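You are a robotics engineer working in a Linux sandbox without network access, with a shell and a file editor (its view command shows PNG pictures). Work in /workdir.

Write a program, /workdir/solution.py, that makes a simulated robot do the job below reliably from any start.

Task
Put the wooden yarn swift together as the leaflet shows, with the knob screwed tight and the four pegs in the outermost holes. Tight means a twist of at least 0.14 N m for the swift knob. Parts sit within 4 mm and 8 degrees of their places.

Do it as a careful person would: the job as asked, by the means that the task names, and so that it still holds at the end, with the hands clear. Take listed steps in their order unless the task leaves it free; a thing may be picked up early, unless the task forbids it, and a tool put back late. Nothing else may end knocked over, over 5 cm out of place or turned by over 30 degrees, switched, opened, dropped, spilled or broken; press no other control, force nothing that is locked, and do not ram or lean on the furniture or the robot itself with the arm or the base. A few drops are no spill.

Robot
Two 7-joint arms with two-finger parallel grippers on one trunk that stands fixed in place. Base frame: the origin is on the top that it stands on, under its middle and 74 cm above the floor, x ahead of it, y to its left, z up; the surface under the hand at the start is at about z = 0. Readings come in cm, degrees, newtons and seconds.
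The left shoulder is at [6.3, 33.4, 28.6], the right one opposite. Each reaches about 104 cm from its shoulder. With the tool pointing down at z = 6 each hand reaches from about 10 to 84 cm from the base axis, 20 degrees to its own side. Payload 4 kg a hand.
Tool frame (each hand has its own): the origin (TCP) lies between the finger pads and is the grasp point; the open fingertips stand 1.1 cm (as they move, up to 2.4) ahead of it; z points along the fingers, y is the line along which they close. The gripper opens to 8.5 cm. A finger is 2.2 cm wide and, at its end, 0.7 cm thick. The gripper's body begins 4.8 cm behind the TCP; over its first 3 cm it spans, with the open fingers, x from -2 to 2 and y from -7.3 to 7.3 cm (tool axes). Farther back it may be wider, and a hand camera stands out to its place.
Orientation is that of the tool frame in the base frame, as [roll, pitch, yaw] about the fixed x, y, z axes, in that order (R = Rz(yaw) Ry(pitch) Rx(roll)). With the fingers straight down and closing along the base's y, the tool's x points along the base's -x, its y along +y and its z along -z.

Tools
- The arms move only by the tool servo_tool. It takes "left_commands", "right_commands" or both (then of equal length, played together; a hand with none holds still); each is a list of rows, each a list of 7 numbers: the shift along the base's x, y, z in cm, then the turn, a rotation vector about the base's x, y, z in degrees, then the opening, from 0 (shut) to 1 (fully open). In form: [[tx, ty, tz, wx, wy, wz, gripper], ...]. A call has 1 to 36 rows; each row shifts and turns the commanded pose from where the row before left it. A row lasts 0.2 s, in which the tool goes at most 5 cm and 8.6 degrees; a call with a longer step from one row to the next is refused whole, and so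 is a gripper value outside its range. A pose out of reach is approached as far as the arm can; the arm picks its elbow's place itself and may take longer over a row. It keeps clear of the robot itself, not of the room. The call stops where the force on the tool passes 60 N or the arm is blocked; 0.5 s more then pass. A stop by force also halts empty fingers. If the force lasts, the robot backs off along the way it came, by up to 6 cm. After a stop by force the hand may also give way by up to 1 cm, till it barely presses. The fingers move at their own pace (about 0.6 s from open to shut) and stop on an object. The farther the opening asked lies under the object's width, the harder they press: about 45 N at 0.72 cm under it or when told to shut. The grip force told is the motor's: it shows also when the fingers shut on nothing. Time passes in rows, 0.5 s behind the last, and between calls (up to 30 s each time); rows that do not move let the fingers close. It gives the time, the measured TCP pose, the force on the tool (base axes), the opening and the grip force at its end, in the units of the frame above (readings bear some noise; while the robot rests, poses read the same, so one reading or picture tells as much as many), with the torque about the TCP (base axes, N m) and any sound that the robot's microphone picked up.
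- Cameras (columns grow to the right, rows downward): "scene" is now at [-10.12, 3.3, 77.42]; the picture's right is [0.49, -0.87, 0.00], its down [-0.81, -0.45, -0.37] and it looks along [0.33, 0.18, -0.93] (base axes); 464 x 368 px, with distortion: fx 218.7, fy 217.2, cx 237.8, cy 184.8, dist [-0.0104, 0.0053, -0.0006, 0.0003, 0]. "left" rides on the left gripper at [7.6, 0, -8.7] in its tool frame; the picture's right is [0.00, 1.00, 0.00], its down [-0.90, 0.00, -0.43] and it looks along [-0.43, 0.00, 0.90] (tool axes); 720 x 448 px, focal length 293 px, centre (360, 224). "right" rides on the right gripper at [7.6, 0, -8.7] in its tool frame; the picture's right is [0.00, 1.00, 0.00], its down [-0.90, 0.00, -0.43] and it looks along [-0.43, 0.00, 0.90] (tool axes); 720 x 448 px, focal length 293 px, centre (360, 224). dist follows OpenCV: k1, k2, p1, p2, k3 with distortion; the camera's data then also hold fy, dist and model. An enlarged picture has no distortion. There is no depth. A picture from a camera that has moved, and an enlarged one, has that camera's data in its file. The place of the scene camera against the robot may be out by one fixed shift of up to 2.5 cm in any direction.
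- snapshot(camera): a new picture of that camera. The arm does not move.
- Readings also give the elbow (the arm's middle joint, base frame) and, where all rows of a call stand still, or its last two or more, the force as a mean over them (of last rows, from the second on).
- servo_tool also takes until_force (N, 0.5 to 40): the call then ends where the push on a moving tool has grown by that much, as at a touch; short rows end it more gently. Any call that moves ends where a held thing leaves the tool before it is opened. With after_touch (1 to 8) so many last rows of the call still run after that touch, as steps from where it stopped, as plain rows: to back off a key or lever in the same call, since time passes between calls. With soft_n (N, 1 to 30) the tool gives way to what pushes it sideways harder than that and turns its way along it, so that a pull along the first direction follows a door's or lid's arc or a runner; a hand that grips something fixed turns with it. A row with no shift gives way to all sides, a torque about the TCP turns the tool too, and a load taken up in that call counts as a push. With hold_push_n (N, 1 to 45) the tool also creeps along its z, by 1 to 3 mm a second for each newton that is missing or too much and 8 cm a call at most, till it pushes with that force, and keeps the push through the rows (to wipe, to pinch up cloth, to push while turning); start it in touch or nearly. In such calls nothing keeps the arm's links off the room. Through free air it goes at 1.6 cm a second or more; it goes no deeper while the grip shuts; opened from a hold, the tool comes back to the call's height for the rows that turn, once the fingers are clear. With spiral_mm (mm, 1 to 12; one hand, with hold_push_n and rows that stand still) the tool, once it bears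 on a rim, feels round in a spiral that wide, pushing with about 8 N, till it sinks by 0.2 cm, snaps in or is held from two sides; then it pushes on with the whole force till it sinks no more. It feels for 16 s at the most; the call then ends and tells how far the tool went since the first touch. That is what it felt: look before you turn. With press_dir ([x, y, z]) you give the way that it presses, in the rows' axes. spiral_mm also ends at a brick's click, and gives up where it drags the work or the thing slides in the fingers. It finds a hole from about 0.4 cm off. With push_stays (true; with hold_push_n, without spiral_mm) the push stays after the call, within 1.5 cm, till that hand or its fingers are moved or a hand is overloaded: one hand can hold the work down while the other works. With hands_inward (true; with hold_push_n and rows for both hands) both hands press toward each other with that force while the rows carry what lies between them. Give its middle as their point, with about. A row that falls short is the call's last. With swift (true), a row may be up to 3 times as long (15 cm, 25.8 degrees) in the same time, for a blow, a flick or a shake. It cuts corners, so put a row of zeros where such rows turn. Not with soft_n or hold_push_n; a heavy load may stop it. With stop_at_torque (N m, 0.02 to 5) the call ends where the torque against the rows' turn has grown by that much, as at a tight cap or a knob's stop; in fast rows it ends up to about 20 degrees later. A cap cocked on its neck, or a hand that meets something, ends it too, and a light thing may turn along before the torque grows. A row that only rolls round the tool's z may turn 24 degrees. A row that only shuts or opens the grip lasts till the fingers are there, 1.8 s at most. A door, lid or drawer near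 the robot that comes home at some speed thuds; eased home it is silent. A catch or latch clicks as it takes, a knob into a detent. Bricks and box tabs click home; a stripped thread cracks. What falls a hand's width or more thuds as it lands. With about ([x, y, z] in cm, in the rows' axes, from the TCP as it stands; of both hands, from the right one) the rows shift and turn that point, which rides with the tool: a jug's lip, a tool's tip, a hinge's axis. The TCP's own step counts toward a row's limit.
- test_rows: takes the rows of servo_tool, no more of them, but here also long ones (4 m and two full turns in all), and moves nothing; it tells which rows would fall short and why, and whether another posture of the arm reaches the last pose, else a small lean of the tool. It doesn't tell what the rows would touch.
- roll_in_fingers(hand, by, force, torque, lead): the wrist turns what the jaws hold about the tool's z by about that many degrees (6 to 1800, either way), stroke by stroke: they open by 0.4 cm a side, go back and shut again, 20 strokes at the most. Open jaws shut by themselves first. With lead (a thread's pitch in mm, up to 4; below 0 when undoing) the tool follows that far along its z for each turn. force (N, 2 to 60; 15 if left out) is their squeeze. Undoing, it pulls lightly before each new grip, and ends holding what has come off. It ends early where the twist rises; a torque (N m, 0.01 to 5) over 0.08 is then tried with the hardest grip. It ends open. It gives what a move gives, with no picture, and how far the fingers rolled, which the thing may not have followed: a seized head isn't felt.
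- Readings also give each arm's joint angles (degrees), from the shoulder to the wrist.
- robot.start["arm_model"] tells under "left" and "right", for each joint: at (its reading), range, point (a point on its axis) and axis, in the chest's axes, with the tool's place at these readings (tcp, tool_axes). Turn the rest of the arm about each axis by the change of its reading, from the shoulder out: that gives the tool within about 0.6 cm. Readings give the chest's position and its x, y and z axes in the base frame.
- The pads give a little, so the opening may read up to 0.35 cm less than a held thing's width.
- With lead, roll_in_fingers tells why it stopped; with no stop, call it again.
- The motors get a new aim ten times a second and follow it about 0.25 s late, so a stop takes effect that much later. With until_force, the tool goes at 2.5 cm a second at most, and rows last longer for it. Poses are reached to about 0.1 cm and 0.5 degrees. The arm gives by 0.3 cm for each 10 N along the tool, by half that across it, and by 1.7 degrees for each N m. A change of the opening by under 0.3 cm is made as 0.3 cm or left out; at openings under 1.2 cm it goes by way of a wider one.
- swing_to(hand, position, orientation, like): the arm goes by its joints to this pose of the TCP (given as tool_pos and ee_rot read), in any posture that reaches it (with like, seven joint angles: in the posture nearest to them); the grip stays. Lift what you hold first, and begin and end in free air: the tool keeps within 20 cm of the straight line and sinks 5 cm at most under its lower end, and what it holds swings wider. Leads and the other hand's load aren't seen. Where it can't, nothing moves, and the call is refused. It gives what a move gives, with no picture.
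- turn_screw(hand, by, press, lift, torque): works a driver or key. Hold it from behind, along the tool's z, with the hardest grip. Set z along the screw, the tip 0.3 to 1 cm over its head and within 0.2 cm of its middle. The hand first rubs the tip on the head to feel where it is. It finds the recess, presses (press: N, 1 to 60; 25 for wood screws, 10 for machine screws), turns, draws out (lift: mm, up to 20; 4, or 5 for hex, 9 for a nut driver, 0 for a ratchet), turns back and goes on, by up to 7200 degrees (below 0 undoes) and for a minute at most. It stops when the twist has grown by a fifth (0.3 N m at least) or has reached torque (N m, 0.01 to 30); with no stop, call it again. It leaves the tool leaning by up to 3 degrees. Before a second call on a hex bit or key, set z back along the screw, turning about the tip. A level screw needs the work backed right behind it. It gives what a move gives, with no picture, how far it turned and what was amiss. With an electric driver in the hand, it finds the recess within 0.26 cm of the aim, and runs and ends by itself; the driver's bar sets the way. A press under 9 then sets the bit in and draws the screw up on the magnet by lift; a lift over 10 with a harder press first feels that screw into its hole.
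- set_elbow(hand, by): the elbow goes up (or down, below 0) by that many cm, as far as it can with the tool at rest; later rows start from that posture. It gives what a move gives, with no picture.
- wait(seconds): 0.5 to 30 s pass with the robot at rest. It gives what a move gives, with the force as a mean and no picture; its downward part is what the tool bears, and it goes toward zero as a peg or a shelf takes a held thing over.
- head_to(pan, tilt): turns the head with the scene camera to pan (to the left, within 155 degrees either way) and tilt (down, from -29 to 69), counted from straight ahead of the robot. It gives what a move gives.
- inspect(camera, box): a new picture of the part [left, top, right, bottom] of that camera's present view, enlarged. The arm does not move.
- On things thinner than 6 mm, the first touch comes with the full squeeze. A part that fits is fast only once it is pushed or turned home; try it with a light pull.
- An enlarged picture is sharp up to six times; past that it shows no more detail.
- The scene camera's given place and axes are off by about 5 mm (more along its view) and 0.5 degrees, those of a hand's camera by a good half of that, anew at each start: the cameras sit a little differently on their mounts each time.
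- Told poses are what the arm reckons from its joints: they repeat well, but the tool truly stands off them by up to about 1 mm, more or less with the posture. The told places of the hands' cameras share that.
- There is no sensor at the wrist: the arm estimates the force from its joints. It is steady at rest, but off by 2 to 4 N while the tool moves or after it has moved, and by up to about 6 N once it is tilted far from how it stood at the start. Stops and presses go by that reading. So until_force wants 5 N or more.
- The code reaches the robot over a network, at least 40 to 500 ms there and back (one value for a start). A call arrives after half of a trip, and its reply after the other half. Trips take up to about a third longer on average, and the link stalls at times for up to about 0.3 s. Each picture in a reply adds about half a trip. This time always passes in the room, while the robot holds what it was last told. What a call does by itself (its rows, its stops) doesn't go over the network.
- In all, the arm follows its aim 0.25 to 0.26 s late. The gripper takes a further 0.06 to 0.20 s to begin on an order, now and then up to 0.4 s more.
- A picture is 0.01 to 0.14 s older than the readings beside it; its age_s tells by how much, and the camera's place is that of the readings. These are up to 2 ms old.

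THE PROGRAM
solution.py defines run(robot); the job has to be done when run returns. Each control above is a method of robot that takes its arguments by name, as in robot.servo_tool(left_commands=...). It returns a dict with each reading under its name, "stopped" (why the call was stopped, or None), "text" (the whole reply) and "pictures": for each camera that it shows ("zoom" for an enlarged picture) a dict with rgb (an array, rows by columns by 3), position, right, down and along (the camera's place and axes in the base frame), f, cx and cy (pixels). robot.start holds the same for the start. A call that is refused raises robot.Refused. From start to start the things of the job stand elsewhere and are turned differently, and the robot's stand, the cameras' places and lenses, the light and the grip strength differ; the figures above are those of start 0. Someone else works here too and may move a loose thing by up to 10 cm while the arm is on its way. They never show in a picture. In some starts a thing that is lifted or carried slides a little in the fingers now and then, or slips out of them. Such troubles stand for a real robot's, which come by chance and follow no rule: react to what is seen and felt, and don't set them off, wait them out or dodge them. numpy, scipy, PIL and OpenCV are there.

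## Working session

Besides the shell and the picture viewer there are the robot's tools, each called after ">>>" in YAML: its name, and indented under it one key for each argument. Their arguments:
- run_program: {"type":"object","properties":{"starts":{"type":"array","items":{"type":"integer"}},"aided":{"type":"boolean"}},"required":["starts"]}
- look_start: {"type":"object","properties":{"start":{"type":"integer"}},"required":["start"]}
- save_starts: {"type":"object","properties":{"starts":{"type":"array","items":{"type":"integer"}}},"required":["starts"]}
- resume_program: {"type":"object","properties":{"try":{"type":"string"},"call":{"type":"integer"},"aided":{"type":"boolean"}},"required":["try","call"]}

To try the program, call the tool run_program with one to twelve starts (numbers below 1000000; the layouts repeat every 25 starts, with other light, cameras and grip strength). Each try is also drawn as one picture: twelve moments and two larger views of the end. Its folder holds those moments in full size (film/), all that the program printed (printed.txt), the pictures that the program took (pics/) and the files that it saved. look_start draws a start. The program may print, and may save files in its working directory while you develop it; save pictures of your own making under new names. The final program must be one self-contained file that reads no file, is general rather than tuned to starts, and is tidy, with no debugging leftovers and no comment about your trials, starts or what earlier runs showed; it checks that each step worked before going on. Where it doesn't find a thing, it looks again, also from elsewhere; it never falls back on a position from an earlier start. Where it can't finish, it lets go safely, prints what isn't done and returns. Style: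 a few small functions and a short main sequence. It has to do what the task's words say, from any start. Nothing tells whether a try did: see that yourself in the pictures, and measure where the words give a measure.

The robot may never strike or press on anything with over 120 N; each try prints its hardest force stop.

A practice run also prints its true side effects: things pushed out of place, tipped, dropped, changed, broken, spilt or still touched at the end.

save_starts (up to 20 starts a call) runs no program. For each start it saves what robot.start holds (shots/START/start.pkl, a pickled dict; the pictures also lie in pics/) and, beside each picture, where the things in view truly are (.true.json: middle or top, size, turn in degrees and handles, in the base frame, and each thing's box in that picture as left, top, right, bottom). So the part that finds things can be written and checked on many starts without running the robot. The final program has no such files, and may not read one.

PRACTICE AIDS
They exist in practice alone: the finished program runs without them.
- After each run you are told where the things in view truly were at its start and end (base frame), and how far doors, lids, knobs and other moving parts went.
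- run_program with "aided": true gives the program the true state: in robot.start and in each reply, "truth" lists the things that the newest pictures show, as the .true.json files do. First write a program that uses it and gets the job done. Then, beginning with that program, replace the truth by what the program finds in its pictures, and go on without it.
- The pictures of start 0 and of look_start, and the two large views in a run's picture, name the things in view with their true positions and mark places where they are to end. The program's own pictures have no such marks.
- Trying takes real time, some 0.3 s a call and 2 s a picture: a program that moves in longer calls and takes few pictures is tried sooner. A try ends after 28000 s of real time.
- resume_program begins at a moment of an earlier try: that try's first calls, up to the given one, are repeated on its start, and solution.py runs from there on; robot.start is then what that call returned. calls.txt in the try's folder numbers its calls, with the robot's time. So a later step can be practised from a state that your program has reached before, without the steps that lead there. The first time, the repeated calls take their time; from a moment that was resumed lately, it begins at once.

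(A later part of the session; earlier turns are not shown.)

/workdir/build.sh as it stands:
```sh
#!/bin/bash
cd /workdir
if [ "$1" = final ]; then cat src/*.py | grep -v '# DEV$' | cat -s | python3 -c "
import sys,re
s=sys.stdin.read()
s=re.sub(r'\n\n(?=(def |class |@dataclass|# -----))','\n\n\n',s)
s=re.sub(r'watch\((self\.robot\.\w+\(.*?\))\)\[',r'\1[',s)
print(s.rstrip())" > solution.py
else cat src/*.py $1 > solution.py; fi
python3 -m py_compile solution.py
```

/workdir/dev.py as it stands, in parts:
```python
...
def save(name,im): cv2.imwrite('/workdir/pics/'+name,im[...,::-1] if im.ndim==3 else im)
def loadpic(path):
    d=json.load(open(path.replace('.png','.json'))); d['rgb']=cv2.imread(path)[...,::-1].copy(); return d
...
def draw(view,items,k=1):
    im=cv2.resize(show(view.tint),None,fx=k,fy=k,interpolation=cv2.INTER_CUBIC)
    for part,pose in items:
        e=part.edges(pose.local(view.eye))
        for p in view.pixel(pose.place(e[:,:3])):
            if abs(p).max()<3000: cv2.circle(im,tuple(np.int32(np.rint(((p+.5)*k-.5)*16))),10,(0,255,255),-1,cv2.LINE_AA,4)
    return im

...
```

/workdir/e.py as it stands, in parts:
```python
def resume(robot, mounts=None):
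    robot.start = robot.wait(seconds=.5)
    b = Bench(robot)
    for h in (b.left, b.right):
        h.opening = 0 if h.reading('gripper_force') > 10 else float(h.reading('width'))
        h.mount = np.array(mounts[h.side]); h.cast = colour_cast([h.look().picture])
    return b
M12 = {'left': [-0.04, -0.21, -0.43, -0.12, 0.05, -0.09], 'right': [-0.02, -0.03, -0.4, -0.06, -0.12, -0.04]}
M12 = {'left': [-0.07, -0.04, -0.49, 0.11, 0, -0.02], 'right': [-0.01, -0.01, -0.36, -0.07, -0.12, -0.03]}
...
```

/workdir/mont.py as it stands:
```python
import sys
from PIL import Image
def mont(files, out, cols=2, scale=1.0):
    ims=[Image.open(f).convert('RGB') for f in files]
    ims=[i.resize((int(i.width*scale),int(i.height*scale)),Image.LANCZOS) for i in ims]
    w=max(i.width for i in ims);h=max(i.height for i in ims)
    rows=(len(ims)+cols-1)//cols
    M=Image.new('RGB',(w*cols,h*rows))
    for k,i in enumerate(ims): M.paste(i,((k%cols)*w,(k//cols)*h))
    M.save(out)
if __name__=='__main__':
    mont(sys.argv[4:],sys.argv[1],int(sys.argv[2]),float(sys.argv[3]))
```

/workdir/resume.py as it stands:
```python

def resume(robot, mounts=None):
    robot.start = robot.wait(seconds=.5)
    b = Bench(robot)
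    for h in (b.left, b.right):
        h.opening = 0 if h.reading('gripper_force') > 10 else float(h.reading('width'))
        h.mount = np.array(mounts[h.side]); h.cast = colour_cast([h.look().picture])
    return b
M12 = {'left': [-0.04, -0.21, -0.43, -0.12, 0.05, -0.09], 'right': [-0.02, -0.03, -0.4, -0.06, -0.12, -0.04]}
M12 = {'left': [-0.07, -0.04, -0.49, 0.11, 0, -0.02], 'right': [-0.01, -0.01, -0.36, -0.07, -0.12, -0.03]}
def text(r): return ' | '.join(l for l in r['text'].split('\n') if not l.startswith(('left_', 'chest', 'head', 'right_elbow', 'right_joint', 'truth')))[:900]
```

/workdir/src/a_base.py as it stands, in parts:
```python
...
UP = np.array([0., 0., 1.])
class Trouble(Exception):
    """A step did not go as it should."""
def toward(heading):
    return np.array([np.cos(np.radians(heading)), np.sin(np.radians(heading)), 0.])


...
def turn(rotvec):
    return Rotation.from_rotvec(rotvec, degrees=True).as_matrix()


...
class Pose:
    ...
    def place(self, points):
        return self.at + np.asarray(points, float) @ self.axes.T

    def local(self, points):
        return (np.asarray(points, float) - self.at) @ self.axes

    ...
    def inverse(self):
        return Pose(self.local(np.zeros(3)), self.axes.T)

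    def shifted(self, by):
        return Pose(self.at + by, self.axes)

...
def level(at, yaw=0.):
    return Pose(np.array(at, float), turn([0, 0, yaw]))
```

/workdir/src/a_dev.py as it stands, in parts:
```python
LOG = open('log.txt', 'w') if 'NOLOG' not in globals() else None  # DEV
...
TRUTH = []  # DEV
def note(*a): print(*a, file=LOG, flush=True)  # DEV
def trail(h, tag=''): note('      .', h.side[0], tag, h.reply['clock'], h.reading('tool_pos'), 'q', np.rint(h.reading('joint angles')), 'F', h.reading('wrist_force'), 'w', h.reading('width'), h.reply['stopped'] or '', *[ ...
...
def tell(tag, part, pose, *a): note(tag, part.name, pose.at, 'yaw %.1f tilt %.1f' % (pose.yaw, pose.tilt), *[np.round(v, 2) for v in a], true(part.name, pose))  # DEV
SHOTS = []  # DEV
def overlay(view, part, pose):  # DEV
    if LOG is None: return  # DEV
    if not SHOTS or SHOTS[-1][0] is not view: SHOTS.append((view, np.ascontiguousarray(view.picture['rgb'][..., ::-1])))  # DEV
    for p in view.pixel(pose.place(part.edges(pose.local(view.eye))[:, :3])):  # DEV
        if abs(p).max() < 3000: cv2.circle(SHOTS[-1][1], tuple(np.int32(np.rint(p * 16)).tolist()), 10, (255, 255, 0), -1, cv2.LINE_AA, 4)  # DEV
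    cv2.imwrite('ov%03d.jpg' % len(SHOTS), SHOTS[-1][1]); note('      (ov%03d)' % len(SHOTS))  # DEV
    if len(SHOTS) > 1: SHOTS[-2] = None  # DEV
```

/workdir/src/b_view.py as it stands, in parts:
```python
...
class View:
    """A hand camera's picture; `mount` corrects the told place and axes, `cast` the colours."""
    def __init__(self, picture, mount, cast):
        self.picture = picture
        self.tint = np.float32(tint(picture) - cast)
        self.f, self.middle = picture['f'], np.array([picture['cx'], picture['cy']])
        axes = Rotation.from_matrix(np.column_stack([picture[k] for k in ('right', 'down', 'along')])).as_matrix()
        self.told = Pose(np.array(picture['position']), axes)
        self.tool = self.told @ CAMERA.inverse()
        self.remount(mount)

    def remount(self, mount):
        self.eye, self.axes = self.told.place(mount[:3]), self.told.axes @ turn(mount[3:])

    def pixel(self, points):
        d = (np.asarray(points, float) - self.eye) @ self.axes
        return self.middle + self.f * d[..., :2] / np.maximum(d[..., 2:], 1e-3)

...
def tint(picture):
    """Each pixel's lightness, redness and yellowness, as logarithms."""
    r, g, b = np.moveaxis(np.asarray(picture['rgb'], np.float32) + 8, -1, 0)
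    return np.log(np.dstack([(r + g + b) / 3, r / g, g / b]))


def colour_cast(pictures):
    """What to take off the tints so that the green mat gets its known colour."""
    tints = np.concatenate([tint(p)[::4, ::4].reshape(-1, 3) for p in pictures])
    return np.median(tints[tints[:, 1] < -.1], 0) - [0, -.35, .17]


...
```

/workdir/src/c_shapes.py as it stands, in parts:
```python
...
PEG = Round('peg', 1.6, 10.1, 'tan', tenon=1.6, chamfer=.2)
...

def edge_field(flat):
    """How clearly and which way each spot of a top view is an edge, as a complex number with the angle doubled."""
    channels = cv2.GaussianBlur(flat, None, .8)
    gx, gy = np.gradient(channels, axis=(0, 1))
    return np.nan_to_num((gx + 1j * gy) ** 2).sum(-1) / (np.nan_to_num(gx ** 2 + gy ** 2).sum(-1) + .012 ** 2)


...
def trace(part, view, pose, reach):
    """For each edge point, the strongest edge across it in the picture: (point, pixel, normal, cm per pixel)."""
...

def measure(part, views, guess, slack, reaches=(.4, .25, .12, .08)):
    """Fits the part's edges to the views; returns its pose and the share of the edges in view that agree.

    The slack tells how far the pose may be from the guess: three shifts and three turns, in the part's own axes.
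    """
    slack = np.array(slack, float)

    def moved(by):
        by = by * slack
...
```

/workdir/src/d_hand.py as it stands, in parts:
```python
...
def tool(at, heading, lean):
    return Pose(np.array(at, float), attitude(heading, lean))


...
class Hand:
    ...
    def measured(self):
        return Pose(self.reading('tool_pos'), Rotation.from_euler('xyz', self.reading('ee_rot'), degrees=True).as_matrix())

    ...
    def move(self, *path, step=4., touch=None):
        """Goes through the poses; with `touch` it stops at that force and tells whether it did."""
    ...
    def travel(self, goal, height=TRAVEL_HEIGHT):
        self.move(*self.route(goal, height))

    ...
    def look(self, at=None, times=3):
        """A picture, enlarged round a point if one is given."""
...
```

View /workdir/pics/m.png

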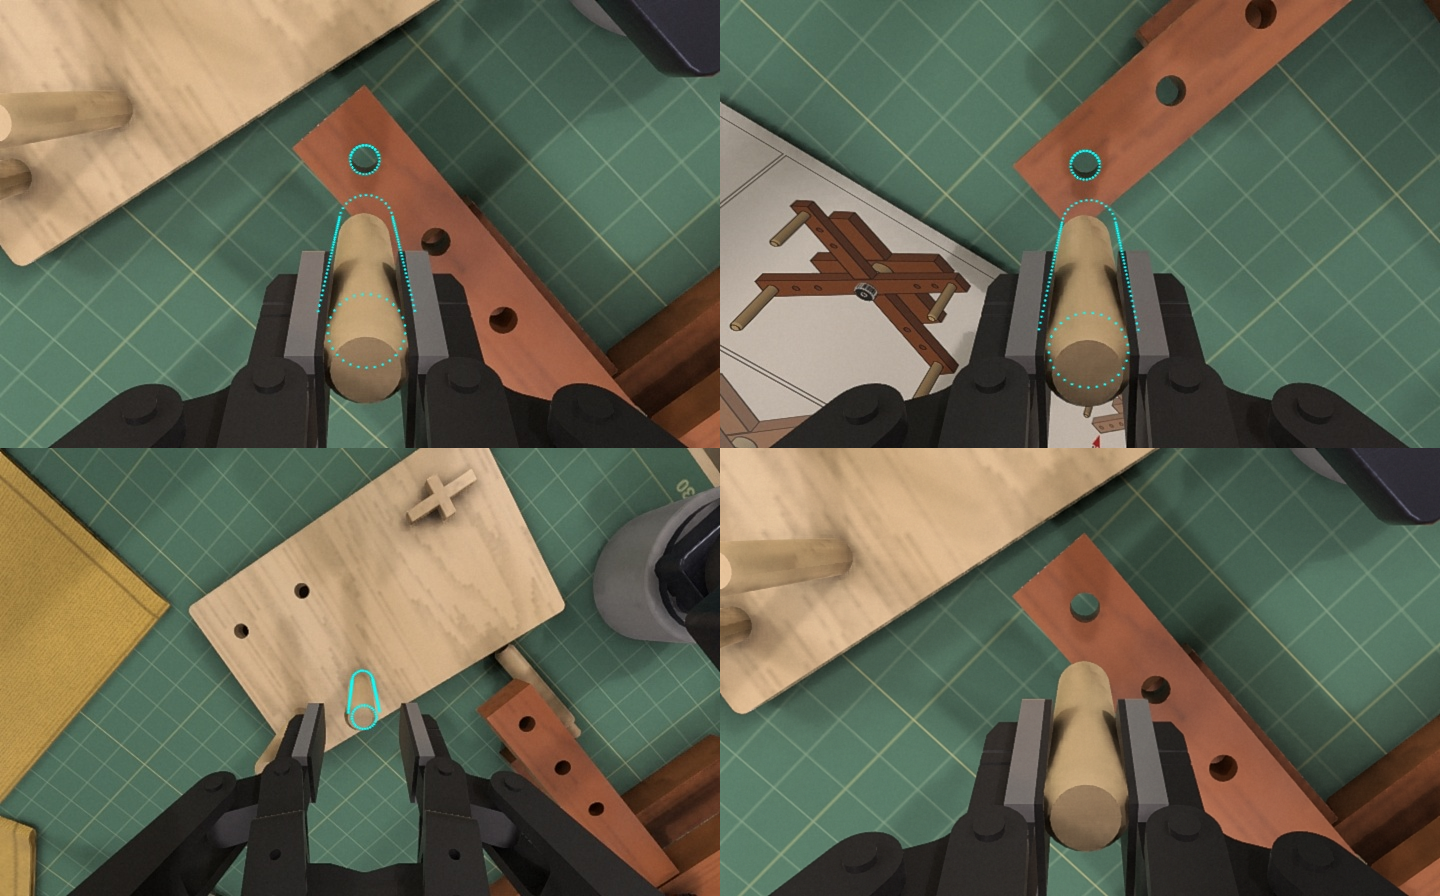

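```bash
cd /workdir
python3 - <<'E'
s=open('src/c_shapes.py').read()
i=s.index('def measure(')
s=s[:i]+'''def nudged(part, pose, by):
    """The pose after three shifts and three turns in the part's own axes, the turns about the middle of its top."""
    pivot = part.height * UP
    return pose @ Pose(by[:3] + pivot - turn(by[3:]) @ pivot, turn(by[3:]))


def measure(part, views, guess, slack, start=np.zeros(6)):
    """Fits the part's edges to the views; returns its pose and the share of the edges in view that agree.

    The slack tells how far each shift and turn may take the pose from the guess.
    """
    def misses(by):
        pose = nudged(part, guess, by * slack)
        return np.concatenate([((view.pixel(pose.place(points)) - pixels) * normal).sum(1) * scale
                               for view, ((points, pixels, normal, scale), _) in zip(views, traces)])

    by = start / slack
    for reach in np.minimum([.3, .15, .1, .06], part.width / 7):
        traces = [trace(part, view, nudged(part, guess, by * slack), reach) for view in views]
        miss = misses(by)
        slope = np.column_stack([(misses(by + .01 * e) - miss) / .01 for e in np.eye(6)])
        noise = 1.2 * np.concatenate([scale for (_, _, _, scale), _ in traces])
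        change = np.zeros(6)
        for _ in range(8):
            weighted = slope.T / (1 + (4 * (miss + slope @ change) / reach) ** 2) / noise ** 2
            change = -np.linalg.solve(weighted @ slope + np.eye(6), weighted @ miss + by)
        by = by + change
    agreeing = np.sum(np.abs(misses(by)) < .06)
    return nudged(part, guess, by * slack), agreeing / max(20, sum(total for _, total in traces))


def outline_scores(part, view, guess, nudges):
    """How well the part's outline lies on the picture's edges, for each nudge of the guess."""
    edges, pivot = part.edges(guess.local(view.eye)), part.height * UP
    pixels = view.pixel(guess.place(edges[:, :3]))
    along = (view.pixel(guess.place(edges[:, :3] + .01 * edges[:, 3:])) - pixels) @ [1, 1j]
    shown = (np.abs(pixels - np.array(view.tint.shape[1::-1]) / 2) < np.array(view.tint.shape[1::-1]) / 2).all(1)
    if shown.sum() < 10:
        return np.zeros(len(nudges))
    points = (edges[shown, :3] - pivot) @ turn(nudges[:, 3:]).transpose(0, 2, 1) + pivot + nudges[:, None, :3]
    blur = max(.8, .035 * view.f / np.linalg.norm(guess.place(pivot) - view.eye))
    field = edge_field(view.tint, blur)
    found = cv2.remap(np.dstack([field.real, field.imag]), np.float32(view.pixel(guess.place(points))), None, cv2.INTER_LINEAR)
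    across = np.exp(-2j * np.angle(along[shown]))
    return (found[..., 0] @ across.real + found[..., 1] @ across.imag) / shown.sum()


def refind(part, views, guess, slack):
    """Measures a part that should be within three times the slack of the guess; returns its pose and score."""
    slack = np.array(slack, float)
    loose = slack >= [.2, .2, .2, 1, 1, 1]
    nudges = np.random.default_rng(0).uniform(-3, 3, (1000 * loose.sum() ** 2, 6)) * slack * loose
    scores = sum(outline_scores(part, view, guess, nudges) for view in views)
    fits = []
    for start in nudges[np.argsort(-scores)[:5]]:
        pose, share = measure(part, views, guess, slack, start)
        fits.append((pose, (share + np.mean([outline_scores(part, view, pose, np.zeros((1, 6))) for view in views])) / 2))
    pose, score = max(fits, key=lambda fit: fit[1])
    tell('   refind', part, pose, score, pose.at - guess.at)  # DEV
    overlay(part, views, guess, slack, pose)  # DEV
    return pose, score
'''
s=s.replace('''def edge_field(flat):
    """How clearly and which way each spot of a top view is an edge, as a complex number with the angle doubled."""
    channels = cv2.GaussianBlur(flat, None, .8)
    gx, gy = np.gradient(channels, axis=(0, 1))
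    return np.nan_to_num((gx + 1j * gy) ** 2).sum(-1) / (np.nan_to_num(gx ** 2 + gy ** 2).sum(-1) + .012 ** 2)''','''def edge_field(image, blur=.8):
    """How clearly and which way each spot of an image is an edge, as a complex number with the angle doubled."""
    gx, gy = np.gradient(cv2.GaussianBlur(image, None, blur) * blur, axis=(0, 1))
    return np.nan_to_num((gx + 1j * gy) ** 2).sum(-1) / (np.nan_to_num(gx ** 2 + gy ** 2).sum(-1) + .01 ** 2)''')
open('src/c_shapes.py','w').write(s)
s=open('src/a_dev.py').read()
i=s.index('SHOTS = []')
s=s[:i]+'''SHOTS = []  # DEV
def overlay(part, views, guess, slack, pose):  # DEV
    if LOG is None: return  # DEV
    import pickle  # DEV
    n = len(SHOTS); SHOTS.append(0); ims = []  # DEV
    for view in views:  # DEV
        im = np.ascontiguousarray(view.picture['rgb'][..., ::-1]); ims.append(im)  # DEV
        for p in view.pixel(pose.place(part.edges(pose.local(view.eye))[:, :3])):  # DEV
            if abs(p).max() < 3000: cv2.circle(im, tuple(np.int32(np.rint(p * 16)).tolist()), 10, (255, 255, 0), -1, cv2.LINE_AA, 4)  # DEV
    cv2.imwrite('ov%03d.jpg' % n, np.vstack([cv2.resize(im, (720, 448)) for im in ims])); note('      (ov%03d)' % n)  # DEV
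    pickle.dump((part.name, [({**v.picture, 'rgb': cv2.imencode('.jpg', v.picture['rgb'], [1, 97])[1]}, v.mount, v.cast) for v in views], guess.at, guess.axes, slack, pose.at, pose.axes, list(TRUTH)), open('ov%03d.pkl' % n, 'wb'))  # DEV
'''
open('src/a_dev.py','w').write(s)
s=open('src/b_view.py').read()
s=s.replace("        self.picture = picture\n","        self.picture, self.cast = picture, cast  # DEV\n").replace("    def remount(self, mount):\n","    def remount(self, mount):\n        self.mount = mount  # DEV\n")
open('src/b_view.py','w').write(s)
E
cat > t8.py <<'E'
from dev import *
import time
M=np.array([-0.01, -0.01, -0.36, -0.07, -0.12, -0.03])
R='runs/021_start12/pics/'
g=colour_cast([loadpic(R+'263_right.png')])
held=tool([0,0,8.5]+15/40*toward(45),45,15).inverse()@level([0,0,0],45)
ims=[]
for f in ('266_zoom','316_zoom'):
    v=View(loadpic(R+f+'.png'),M,g); guess=v.tool@held
    for off in ([0]*6,[.8,0,.5,0,5,0],[-.8,0,-.6,0,-6,0]):
        t=time.time(); p,s=refind(PEG,[v],nudged(PEG,guess,np.array(off,float)),[.5,.05,.4,.3,3,.3]); print(f,time.time()-t)
    ims.append(draw(v,[(PEG,p)]))
for f,at in (('309_right',[20.6,-18.7,.5]),('359_right',[22.3,-10.9,.5])):
    v=View(loadpic(R+f+'.png'),M,g)
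    for off in ([0,0,0],[.8,.5,0]):
        t=time.time(); p,s=refind(PEG,[v],level(np.add(at,off)),[.5,.5,.05,.1,.1,.1]); print(f,time.time()-t)
    refind(PEG,[v],level(np.add(at,[-3,-1,0])),[.5,.5,.05,.1,.1,.1])
    ims.append(draw(v,[(PEG,p)]))
save('m.png',np.vstack([np.hstack(ims[:2]),np.hstack(ims[2:])]))
E
sed -i "s/^def note(\*a): print(\*a, file=LOG, flush=True)/def note(*a): print(*a, file=LOG, flush=True)/" src/a_dev.py; python3 t8.py
```

```text
   refind peg [17.41 -0.74  8.17] yaw 45.0 tilt 0.2 0.89 [-0.11 -0.02 -0.01] 
266_zoom 0.632296085357666
   refind peg [17.41 -0.74  8.17] yaw 45.0 tilt 0.2 0.89 [-0.05  0.03 -0.55] 
266_zoom 0.5214962959289551
   refind peg [17.41 -0.74  8.17] yaw 45.0 tilt 0.2 0.89 [-0.29 -0.2   0.53] 
266_zoom 0.5344758033752441
   refind peg [36.65 16.03  8.27] yaw 45.1 tilt 0.4 0.88 [-0.06 -0.    0.03] 
316_zoom 0.5343928337097168
   refind peg [36.65 16.03  8.27] yaw 45.1 tilt 0.4 0.87 [-0.    0.05 -0.51] 
316_zoom 0.6521515846252441
   refind peg [36.65 16.03  8.26] yaw 45.1 tilt 0.4 0.88 [-0.24 -0.18  0.57] 
316_zoom 0.6363527774810791
   refind peg [ 20.61 -18.69   0.5 ] yaw 0.0 tilt 0.0 0.73 [0.01 0.01 0.  ] 
309_right 0.34607481956481934
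   refind peg [ 20.61 -18.69   0.5 ] yaw 0.0 tilt 0.0 0.73 [-0.79 -0.49 -0.  ] 
309_right 0.3465418815612793
   refind peg [ 17.5  -20.02   0.5 ] yaw 0.0 tilt 0.0 0.25 [-0.1  -0.32  0.  ] 
   refind peg [ 22.35 -10.87   0.5 ] yaw 0.0 tilt 0.0 0.74 [0.05 0.03 0.  ] 
359_right 0.3513367176055908
   refind peg [ 22.35 -10.86   0.5 ] yaw 0.0 tilt 0.0 0.73 [-0.75 -0.46 -0.  ] 
359_right 0.34103941917419434
   refind peg [ 18.87 -12.06   0.5 ] yaw 0.0 tilt 0.0 0.11 [-0.43 -0.16 -0.  ] 
```

View /workdir/pics/m.png

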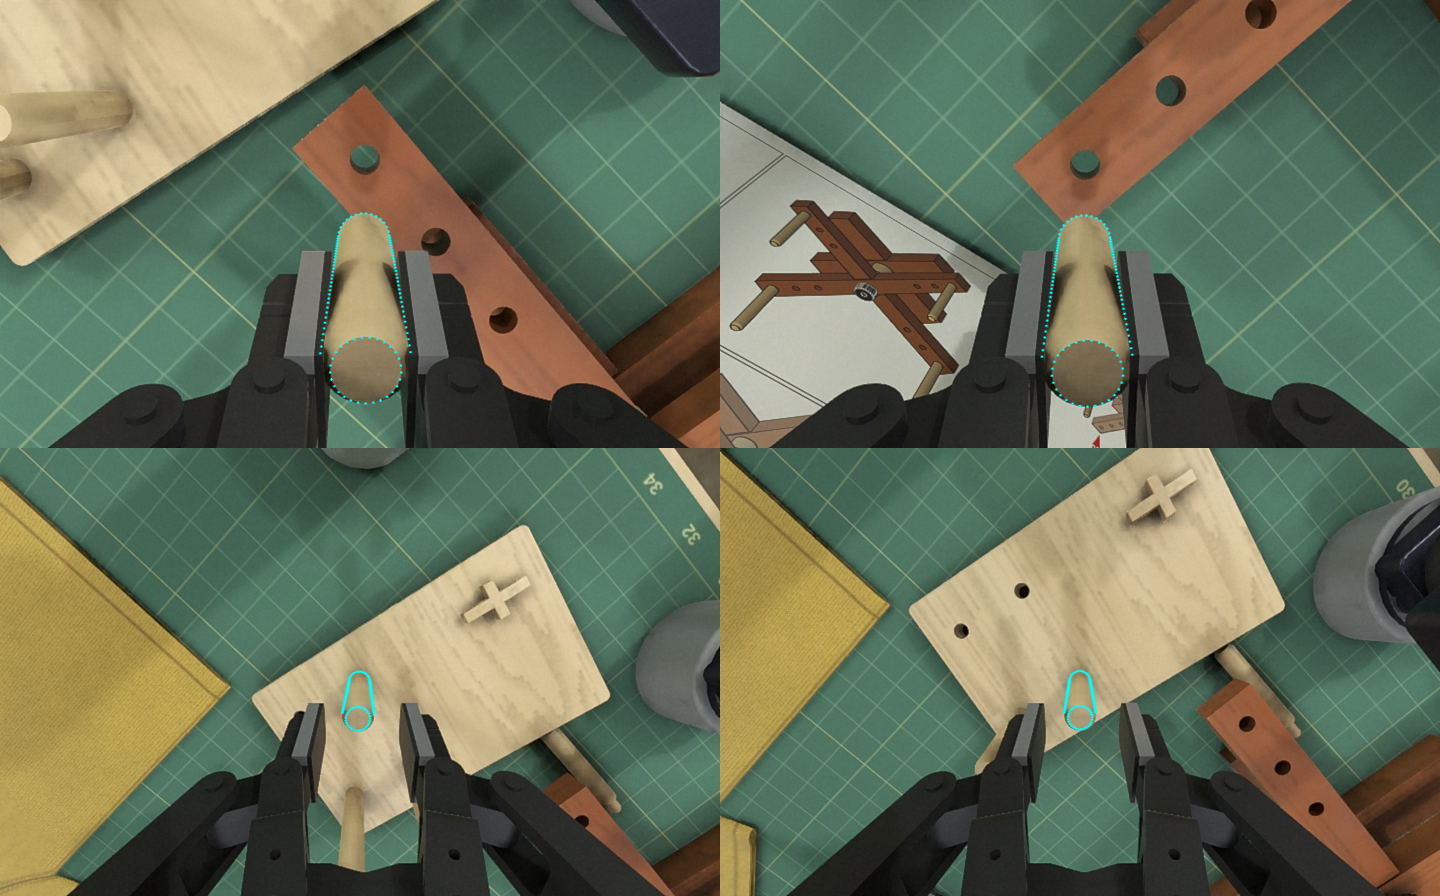

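```bash
cd /workdir && cat >> src/c_shapes.py <<'E'


def sight(part, view, guess, slack):
    pose, score = refind(part, [view], guess, slack)
    if score < .4:
        raise Trouble(f'the {part.name} is not where it should be')
    return pose
E
sed -i 's/refind(/sight(/g; s/, within=[.0-9]*//' src/f_job.py exp.py && cat resume.py exp.py > e.py && ./build.sh e.py
```

```text
(no output)
```

>>> resume_program:
  try: "020_start12"
  call: 218
  aided: true

```text
start 12: the program crashed; ended at 657 s after 63 calls; force stops 0; side effects: none; picture: runs/022_start12/film.png
truly, at the start (base frame, cm): swift foot middle [16.3, 14.7, 3.9], turned -92.0 degrees; cross foot middle [19.2, 44.0, 1.9], turned 2.0 degrees; swift arm middle [18.9, 51.0, 1.7], turned 2.0 degrees; swift arm middle [18.7, 57.6, 1.7], turned 2.0 degrees; wooden collar middle [10.3, -8.3, 3.2], turned -103.0 degrees; nylon washer middle [9.5, -16.3, 3.2], turned -103.0 degrees; yarn peg middle [22.5, -11.1, 5.6], turned -103.0 degrees; yarn peg middle [27.8, -12.3, 5.6], turned -103.0 degrees; yarn peg middle [20.7, -18.9, 5.6], turned -103.0 degrees; yarn peg middle [26.0, -20.1, 5.6], turned -103.0 degrees; swift knob middle [16.5, -10.2, 3.0], turned -103.0 degrees; yarn swift leaflet middle [52.7, 13.7, 13.3], turned -77.0 degrees; long parts board middle [19.0, 50.6, 0.4], turned -88.0 degrees; peg rack board middle [17.7, -14.1, 1.5], turned -103.0 degrees
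truly, at the end (base frame, cm): swift foot middle [17.3, 15.7, 3.9], turned -94.0 degrees; cross foot middle [17.3, 15.7, 1.1], turned -4.0 degrees; swift arm middle [17.3, 15.7, 5.8], turned -95.0 degrees; swift arm middle [17.3, 15.7, 5.8], turned -4.0 degrees; yarn peg middle [18.7, 33.7, 10.1], turned -169.0 degrees; yarn peg middle [27.6, -12.2, 5.6], turned -103.0 degrees; yarn peg middle [35.9, 14.9, 10.6], turned -109.0 degrees; yarn peg middle [14.6, 0.7, 0.8], turned -72.0 degrees; swift knob middle [17.3, 15.7, 7.7], turned -64.0 degrees; long parts board middle [19.0, 50.6, 0.4], turned -88.0 degrees; peg rack board middle [17.5, -13.9, 1.5], turned -103.0 degrees; yarn swift leaflet middle [52.7, 13.7, 13.3], turned -77.0 degrees
reach True
peck True [15.96 -2.09  5.81] [ 2.   0.7 -0.8]
down True [15.95 -2.05  5.36] [ 1.6 -0.5  1.9]
[([17.3, 15.6, 5.9], 5, [3.3, 8.5]), ([17.3, 15.7, 5.9], 175, [4.8, 7.0]), ([16.0, -2.1, 10.4], 0, [5.3, 15.4])]
[([17.3, 15.7, 5.8], 0, [4.9, 6.7]), ([17.3, 15.7, 5.8], 180, [4.9, 6.7])]
reach True
peck True [35.09 14.55  5.82] [ 2.8 -0.9 -0.3]
down True [35.12 14.64  5.32] [1.7 0.1 2.7]
[([17.4, 15.7, 5.9], 5, [4.9, 7.0]), ([17.4, 15.7, 5.9], 175, [3.3, 8.5]), ([35.1, 14.6, 10.4], 0, [5.3, 15.4])]
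[([17.3, 15.7, 5.8], 0, [4.9, 6.7]), ([17.3, 15.7, 5.8], 180, [4.9, 6.7]), ([35.9, 15.0, 10.6], 11, [5.5, 15.8])]
reach True
peck True [18.67 33.77  5.85] [ 2.5  1.4 -1.6]
down False [18.72 33.75  4.69] [ 2.   1.2 -0.7]
[([17.3, 15.7, 5.8], 1, [4.4, 7.2]), ([17.3, 15.7, 5.8], 179, [4.8, 6.8]), ([18.7, 33.7, 9.7], 0, [4.7, 14.8]), ([35.9, 15.1, 10.6], 12, [5.4, 15.7])]
[([17.3, 15.7, 5.8], 0, [4.9, 6.7]), ([17.3, 15.7, 5.8], 180, [4.9, 6.7]), ([18.7, 33.7, 10.1], 0, [5.1, 15.2]), ([35.9, 14.9, 10.6], 11, [5.4, 15.8])]
Traceback (most recent call last):
  File "solution.py", line 792, in run
    held = b.take(hand, PEG, found[0], 45, 15)
                             ~~~~~^^^
IndexError: list index out of range
```

```bash
cd /workdir && sed -n 1,60p runs/022_start12/log.txt | cut -c1-150; cat > exp.py <<'E'

def run(robot):
    b = resume(robot, M12); hand = b.right
    hand.travel(tool([22, -4, 12], -10, 10), 26)
    hand.look(); hand.look([14.6, .7, .8], 2); 
    hand.look([12.8, 5, .8], 5); hand.look([16, -3.5, .8], 5)
    hand.travel(tool([41, 6, 16], -60, -0), 26); hand.look(); hand.look([35.2, 14.6, 7], 4)
E
cat resume.py exp.py > e.py && ./build.sh e.py; tail -1 runs/022_start12/calls.txt
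```

```text
      . r  555.0 [17.73 -0.5  16.73] q [ 25.  43. -66. 103.  30.  72. 124.] F [ 0.  -1.4 -1.8] w 1.58 
   refind peg [17.43 -0.73  8.2 ] yaw 44.9 tilt 0.2 0.89 [-0.11 -0.02 -0.  ] | true [17.4, -0.9, 13.2] yaw -103.0 tilt 0 z [8.2, 18.3]
      (ov000)
   refind peg hole [15.94 -2.17  6.7 ] yaw 45.0 tilt 0.0 0.99 [-0.1   0.09  0.  ] 
      (ov001)
      . r  557.7 [16.32 -1.85 15.6 ] q [ 24.  42. -66. 108.  30.  68. 122.] F [1.5 0.5 0. ] w 1.58 
      . r  561.4 [16.34 -1.85 14.31] q [ 25.  43. -65. 109.  31.  66. 121.] F [ 2.   0.7 -0.8] w 1.58 
   pecks 0
      . r  564.1 [16.33 -1.81 13.86] q [ 25.  44. -65. 109.  32.  66. 121.] F [ 1.6 -0.5  1.9] w 1.58 stopped in row 10 (right hand): the force on the
      . r  566.5 [16.32 -1.82 13.9 ] q [ 25.  44. -65. 109.  32.  66. 121.] F [ 1.  -1.3 -2.2] w 3.43 
      . r  567.6 [16.34 -1.89 19.78] q [ 22.  38. -70. 104.  26.  74. 124.] F [ 1.4  2.1 -2.4] w 3.43 
      . r  570.6 [ 27.02 -25.96  21.9 ] q [-36.  34. -83. 115.  26.  82. 145.] F [ 2.5  0.5 -0.3] w 3.43 
      . r swing 571.6 [ 27.08 -26.03  21.99] q [-36.  35. -83. 115.  26.  82. 145.] F [ 2.1  2.  -1.7] w 3.43 
      . r  573.4 [ 21.93 -11.94  24.99] q [ -1.  36. -80. 105.  23.  87. 138.] F [ 1.8 -0.7  0. ] w 3.43 
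      . r  576.2 [26.93 -2.95 24.06] q [  3.  31. -64.  99.  14.  72. 101.] F [ 3.3 -0.7 -0.7] w 3.43 
found peg [(np.float32(0.9), array([ 20.6, -18.7,   0.5])), (np.float32(0.83), array([ 22.4, -10.9,   0.5])), (np.float32(0.52), array([12.9, -4.5,  0
      . r  579.4 [ 20.72 -18.34  13.56] q [ -8.  36. -75. 129.  34.  61. 135.] F [ 0.6 -0.9 -1.8] w 3.43 
   refind peg [ 20.62 -18.7    0.5 ] yaw 0.0 tilt 0.0 0.66 [0.02 0.   0.  ] | true [20.6, -18.8, 5.6] yaw -103.0 tilt 0 z [0.5, 10.6]
      (ov002)
      . r  581.0 [ 20.74 -18.35  13.03] q [ -7.  37. -74. 129.  35.  60. 134.] F [ 1.6  0.4 -0.6] w 3.43 
      . r  583.3 [ 20.73 -18.32   9.03] q [ -1.  41. -66. 132.  42.  54. 129.] F [ 2.   1.4 -0.3] w 3.43 
      . r  584.5 [ 20.72 -18.32   9.01] q [ -1.  41. -66. 132.  42.  54. 129.] F [ 1.4  1.2 -0.5] w 1.58 
      . r  585.8 [ 20.73 -18.31  12.02] q [ -5.  38. -72. 130.  36.  59. 133.] F [ 2.5  1.  -2.9] w 1.58 
      . r  590.2 [36.73 16.24 16.81] q [ 41.  65. -56.  43.  41. 101. 149.] F [2.3 0.4 0.7] w 1.58 
   refind peg [36.43 16.04  8.28] yaw 45.0 tilt 0.3 0.87 [-0.07 -0.02  0.03] | true [36.4, 15.9, 13.4] yaw -103.0 tilt 0 z [8.3, 18.4]
      (ov003)
   refind peg hole [35.27 14.45  6.7 ] yaw 45.0 tilt 0.0 0.99 [0.01 0.   0.  ] 
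      (ov004)
      . r  593.1 [35.4  14.85 15.61] q [ 38.  64. -59.  51.  42.  98. 145.] F [ 3.2 -0.4  0.4] w 1.58 
      . r  596.8 [35.41 14.83 14.29] q [ 38.  64. -58.  52.  42.  96. 145.] F [ 2.8 -0.9 -0.3] w 1.58 
   pecks 0
      . r  600.0 [35.44 14.92 13.79] q [ 38.  65. -58.  52.  42.  95. 145.] F [1.7 0.1 2.7] w 1.58 stopped in row 12 (right hand): the force on the to
      . r  602.0 [35.44 14.93 13.75] q [ 38.  65. -58.  52.  42.  95. 145.] F [ 1.5  0.8 -1.2] w 3.43 
      . r  603.1 [35.41 14.85 19.62] q [ 39.  61. -59.  47.  40. 102. 146.] F [ 3.1  1.4 -1.6] w 3.43 
      . r  607.0 [ 26.78 -25.94  21.88] q [-35.  31. -79. 115.  23.  80. 149.] F [ 2.8  1.5 -1.1] w 3.43 
      . r swing 608.1 [ 26.98 -26.04  21.97] q [-36.  34. -83. 115.  26.  82. 145.] F [2.  1.7 0.1] w 3.43 
      . r  610.0 [ 22.01 -11.91  25.05] q [ -1.  35. -80. 105.  23.  87. 138.] F [ 1.7  0.2 -1.6] w 3.43 
      . r  612.7 [27.01 -2.87 24.11] q [  3.  31. -63.  98.  14.  72. 101.] F [ 1.9  0.5 -1.5] w 3.43 
found peg [(np.float32(0.76), array([ 22.3, -10.8,   0.5])), (np.float32(0.55), array([12.9, -4.4,  0.5])), (np.float32(0.39), array([ 20.9, -14.3,   
      . r  615.8 [ 22.54 -10.51  13.52] q [  6.  42. -70. 117.  35.  66. 130.] F [ 2.4  1.7 -1. ] w 3.43 
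   refind peg [ 22.31 -10.83   0.5 ] yaw 0.0 tilt 0.0 0.73 [ 0.01 -0.03  0.  ] | true [22.3, -11.0, 5.6] yaw -103.0 tilt 0 z [0.5, 10.6]
      (ov005)
      . r  617.4 [ 22.57 -10.54  13.07] q [  6.  43. -69. 117.  36.  66. 130.] F [ 2.1  1.7 -0.6] w 3.43 
      . r  619.6 [ 22.55 -10.49   9.07] q [ 10.  47. -64. 120.  41.  60. 127.] F [ 2.7  0.4 -0.3] w 3.43 
      . r  620.9 [ 22.58 -10.48   9.09] q [ 10.  47. -64. 120.  41.  60. 127.] F [ 2.9  0.5 -0.6] w 1.58 
      . r  622.2 [ 22.55 -10.47  12.09] q [  7.  44. -68. 118.  37.  64. 129.] F [ 1.8  0.2 -0.9] w 1.58 
      . r  627.0 [20.77 32.9  16.75] q [ 59.  64. -44.  38.  24.  84.  77.] F [ 2.9  0.3 -1.4] w 1.58 
   refind peg [20.37 33.16  8.17] yaw -19.7 tilt 0.4 0.88 [-0.1   0.06 -0.07] | true [20.3, 33.1, 13.2] yaw -168.0 tilt 0 z [8.2, 18.3]
      (ov006)
   refind peg hole [18.63 33.79  6.7 ] yaw -20.0 tilt 0.0 0.99 [0.08 0.13 0.  ] 
      (ov007)
      . r  630.2 [19.2  33.55 15.78] q [ 60.  64. -43.  39.  24.  82.  75.] F [ 1.3  2.8 -1.7] w 1.58 
      . r  633.9 [19.15 33.55 14.41] q [ 60.  64. -43.  41.  24.  80.  75.] F [ 2.5  1.4 -1.6] w 1.58 
   pecks 0
      . r  636.9 [19.2  33.53 13.25] q [ 60.  65. -43.  42.  24.  78.  75.] F [ 2.   1.2 -0.7] w 1.58 
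      . r  638.3 [19.16 33.62 13.25] q [ 60.  65. -43.  41.  24.  78.  75.] F [ 2.5  1.1 -1. ] w 3.43 
      . r  643.4 [19.22 33.56 19.17] q [ 88.  66.  72.  37. -76. 102. 104.] F [ 1.5  1.4 -3.1] w 3.43 
      . r  649.4 [ 27.18 -25.97  22.15] q [-16.  16. -44. 115.  10.  75. 172.] F [1.9 2.3 0.5] w 3.43 
      . r swing 652.1 [ 27.05 -26.02  21.95] q [-36.  35. -83. 115.  26.  82. 145.] F [ 1.   2.  -1.1] w 3.43 
      . r  654.1 [ 21.95 -11.92  25.09] q [ -1.  36. -80. 105.  23.  87. 138.] F [ 3.  -1.  -0.7] w 3.43 
281 656.9 s snapshot
```

>>> resume_program:
  try: "022_start12"
  call: 281

```text
start 12: the program ran to its end; ended at 666 s after 11 calls; force stops 0; side effects: none; picture: runs/023_start12/film.png
truly, at the start (base frame, cm): swift foot middle [16.3, 14.7, 3.9], turned -92.0 degrees; cross foot middle [19.2, 44.0, 1.9], turned 2.0 degrees; swift arm middle [18.9, 51.0, 1.7], turned 2.0 degrees; swift arm middle [18.7, 57.6, 1.7], turned 2.0 degrees; wooden collar middle [10.3, -8.3, 3.2], turned -103.0 degrees; nylon washer middle [9.5, -16.3, 3.2], turned -103.0 degrees; yarn peg middle [22.5, -11.1, 5.6], turned -103.0 degrees; yarn peg middle [27.8, -12.3, 5.6], turned -103.0 degrees; yarn peg middle [20.7, -18.9, 5.6], turned -103.0 degrees; yarn peg middle [26.0, -20.1, 5.6], turned -103.0 degrees; swift knob middle [16.5, -10.2, 3.0], turned -103.0 degrees; yarn swift leaflet middle [52.7, 13.7, 13.3], turned -77.0 degrees; long parts board middle [19.0, 50.6, 0.4], turned -88.0 degrees; peg rack board middle [17.7, -14.1, 1.5], turned -103.0 degrees
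truly, at the end (base frame, cm): swift foot middle [17.3, 15.7, 3.9], turned -94.0 degrees; cross foot middle [17.3, 15.7, 1.1], turned -4.0 degrees; swift arm middle [17.3, 15.7, 5.8], turned -95.0 degrees; swift arm middle [17.3, 15.7, 5.8], turned -4.0 degrees; yarn peg middle [18.7, 33.7, 10.1], turned -169.0 degrees; yarn peg middle [27.6, -12.2, 5.6], turned -103.0 degrees; yarn peg middle [35.9, 14.9, 10.6], turned -109.0 degrees; yarn peg middle [14.6, 0.7, 0.8], turned -72.0 degrees; swift knob middle [17.3, 15.7, 7.7], turned -64.0 degrees; yarn swift leaflet middle [52.7, 13.7, 13.3], turned -77.0 degrees; long parts board middle [19.0, 50.6, 0.4], turned -88.0 degrees; peg rack board middle [17.5, -13.9, 1.5], turned -103.0 degrees
```

```bash
cd /workdir && python3 mont.py pics/m.png 2 1 $(ls runs/023_start12/pics/*.png | tail -6)
```

```text
(no output)
```

View /workdir/pics/m.png

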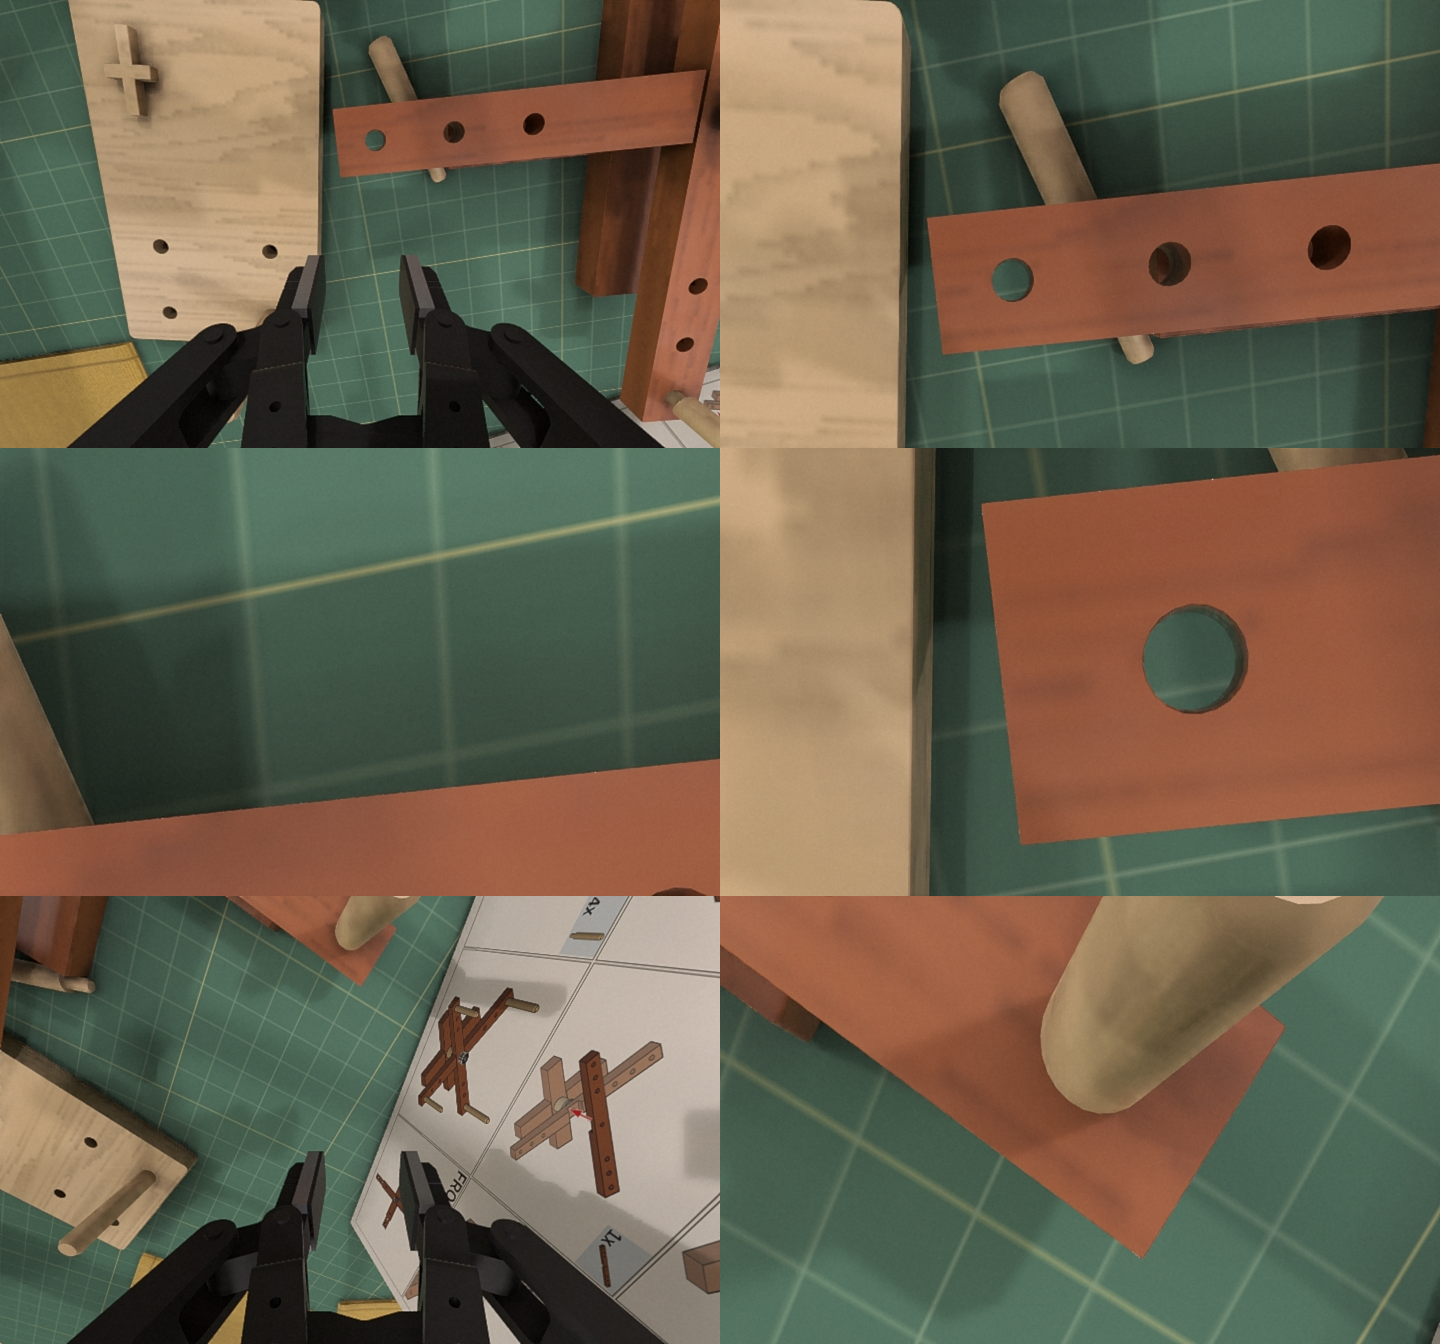

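```bash
cd /workdir && cat > exp.py <<'E'

def run(robot):
    b = resume(robot, M12); hand = b.right
    def show(tag):
        m = hand.measured(); e = m.at - hand.pose.at; r = Rotation.from_matrix(m.axes @ hand.pose.axes.T).as_rotvec(degrees=True)
        note(tag, np.round(10 * e, 1), np.round(r, 2), 'tip', np.round(10 * (m.place([-1.7, 0, 8.3]) - hand.pose.place([-1.7, 0, 8.3]))[:2], 1))
    for at, h in (([36, 15, 24], 45), ([17, -2, 24], 45)):
        hand.travel(tool(at, h, 15), 26); show('arrive')
        for k in range(3): hand.move(hand.pose); show('still')
        for d in ([0, 0, -1],) * 3 + ([.1, 0, 0],) * 4 + ([-.1, 0, 0],) * 4 + ([0, .1, 0],) * 4 + ([0, -.1, 0],) * 4 + ([0, 0, -.3],) * 4 + ([0, 0, .3],) * 2:
            hand.move(hand.pose.shifted(d), step=.1); show(str(d))
E
cat resume.py exp.py > e.py && ./build.sh e.py
```

```text
(no output)
```

>>> resume_program:
  try: "022_start12"
  call: 281

```text
start 12: the program ran to its end; ended at 736 s after 61 calls; force stops 0; side effects: none; picture: runs/024_start12/film.png
truly, at the start (base frame, cm): swift foot middle [16.3, 14.7, 3.9], turned -92.0 degrees; cross foot middle [19.2, 44.0, 1.9], turned 2.0 degrees; swift arm middle [18.9, 51.0, 1.7], turned 2.0 degrees; swift arm middle [18.7, 57.6, 1.7], turned 2.0 degrees; wooden collar middle [10.3, -8.3, 3.2], turned -103.0 degrees; nylon washer middle [9.5, -16.3, 3.2], turned -103.0 degrees; yarn peg middle [22.5, -11.1, 5.6], turned -103.0 degrees; yarn peg middle [27.8, -12.3, 5.6], turned -103.0 degrees; yarn peg middle [20.7, -18.9, 5.6], turned -103.0 degrees; yarn peg middle [26.0, -20.1, 5.6], turned -103.0 degrees; swift knob middle [16.5, -10.2, 3.0], turned -103.0 degrees; yarn swift leaflet middle [52.7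, 13.7, 13.3], turned -77.0 degrees; long parts board middle [19.0, 50.6, 0.4], turned -88.0 degrees; peg rack board middle [17.7, -14.1, 1.5], turned -103.0 degrees
truly, at the end (base frame, cm): swift foot middle [17.3, 15.7, 3.9], turned -94.0 degrees; cross foot middle [17.3, 15.7, 1.1], turned -4.0 degrees; swift arm middle [17.3, 15.7, 5.8], turned -95.0 degrees; swift arm middle [17.3, 15.7, 5.8], turned -4.0 degrees; yarn peg middle [18.7, 33.7, 10.1], turned -169.0 degrees; yarn peg middle [27.6, -12.2, 5.6], turned -103.0 degrees; yarn peg middle [35.9, 14.9, 10.6], turned -109.0 degrees; yarn peg middle [14.6, 0.7, 0.8], turned -72.0 degrees; swift knob middle [17.3, 15.7, 7.7], turned -64.0 degrees; peg rack board middle [17.5, -13.9, 1.5], turned -103.0 degrees; long parts board middle [19.0, 50.6, 0.4], turned -88.0 degrees; yarn swift leaflet middle [52.7, 13.7, 13.3], turned -77.0 degrees
```

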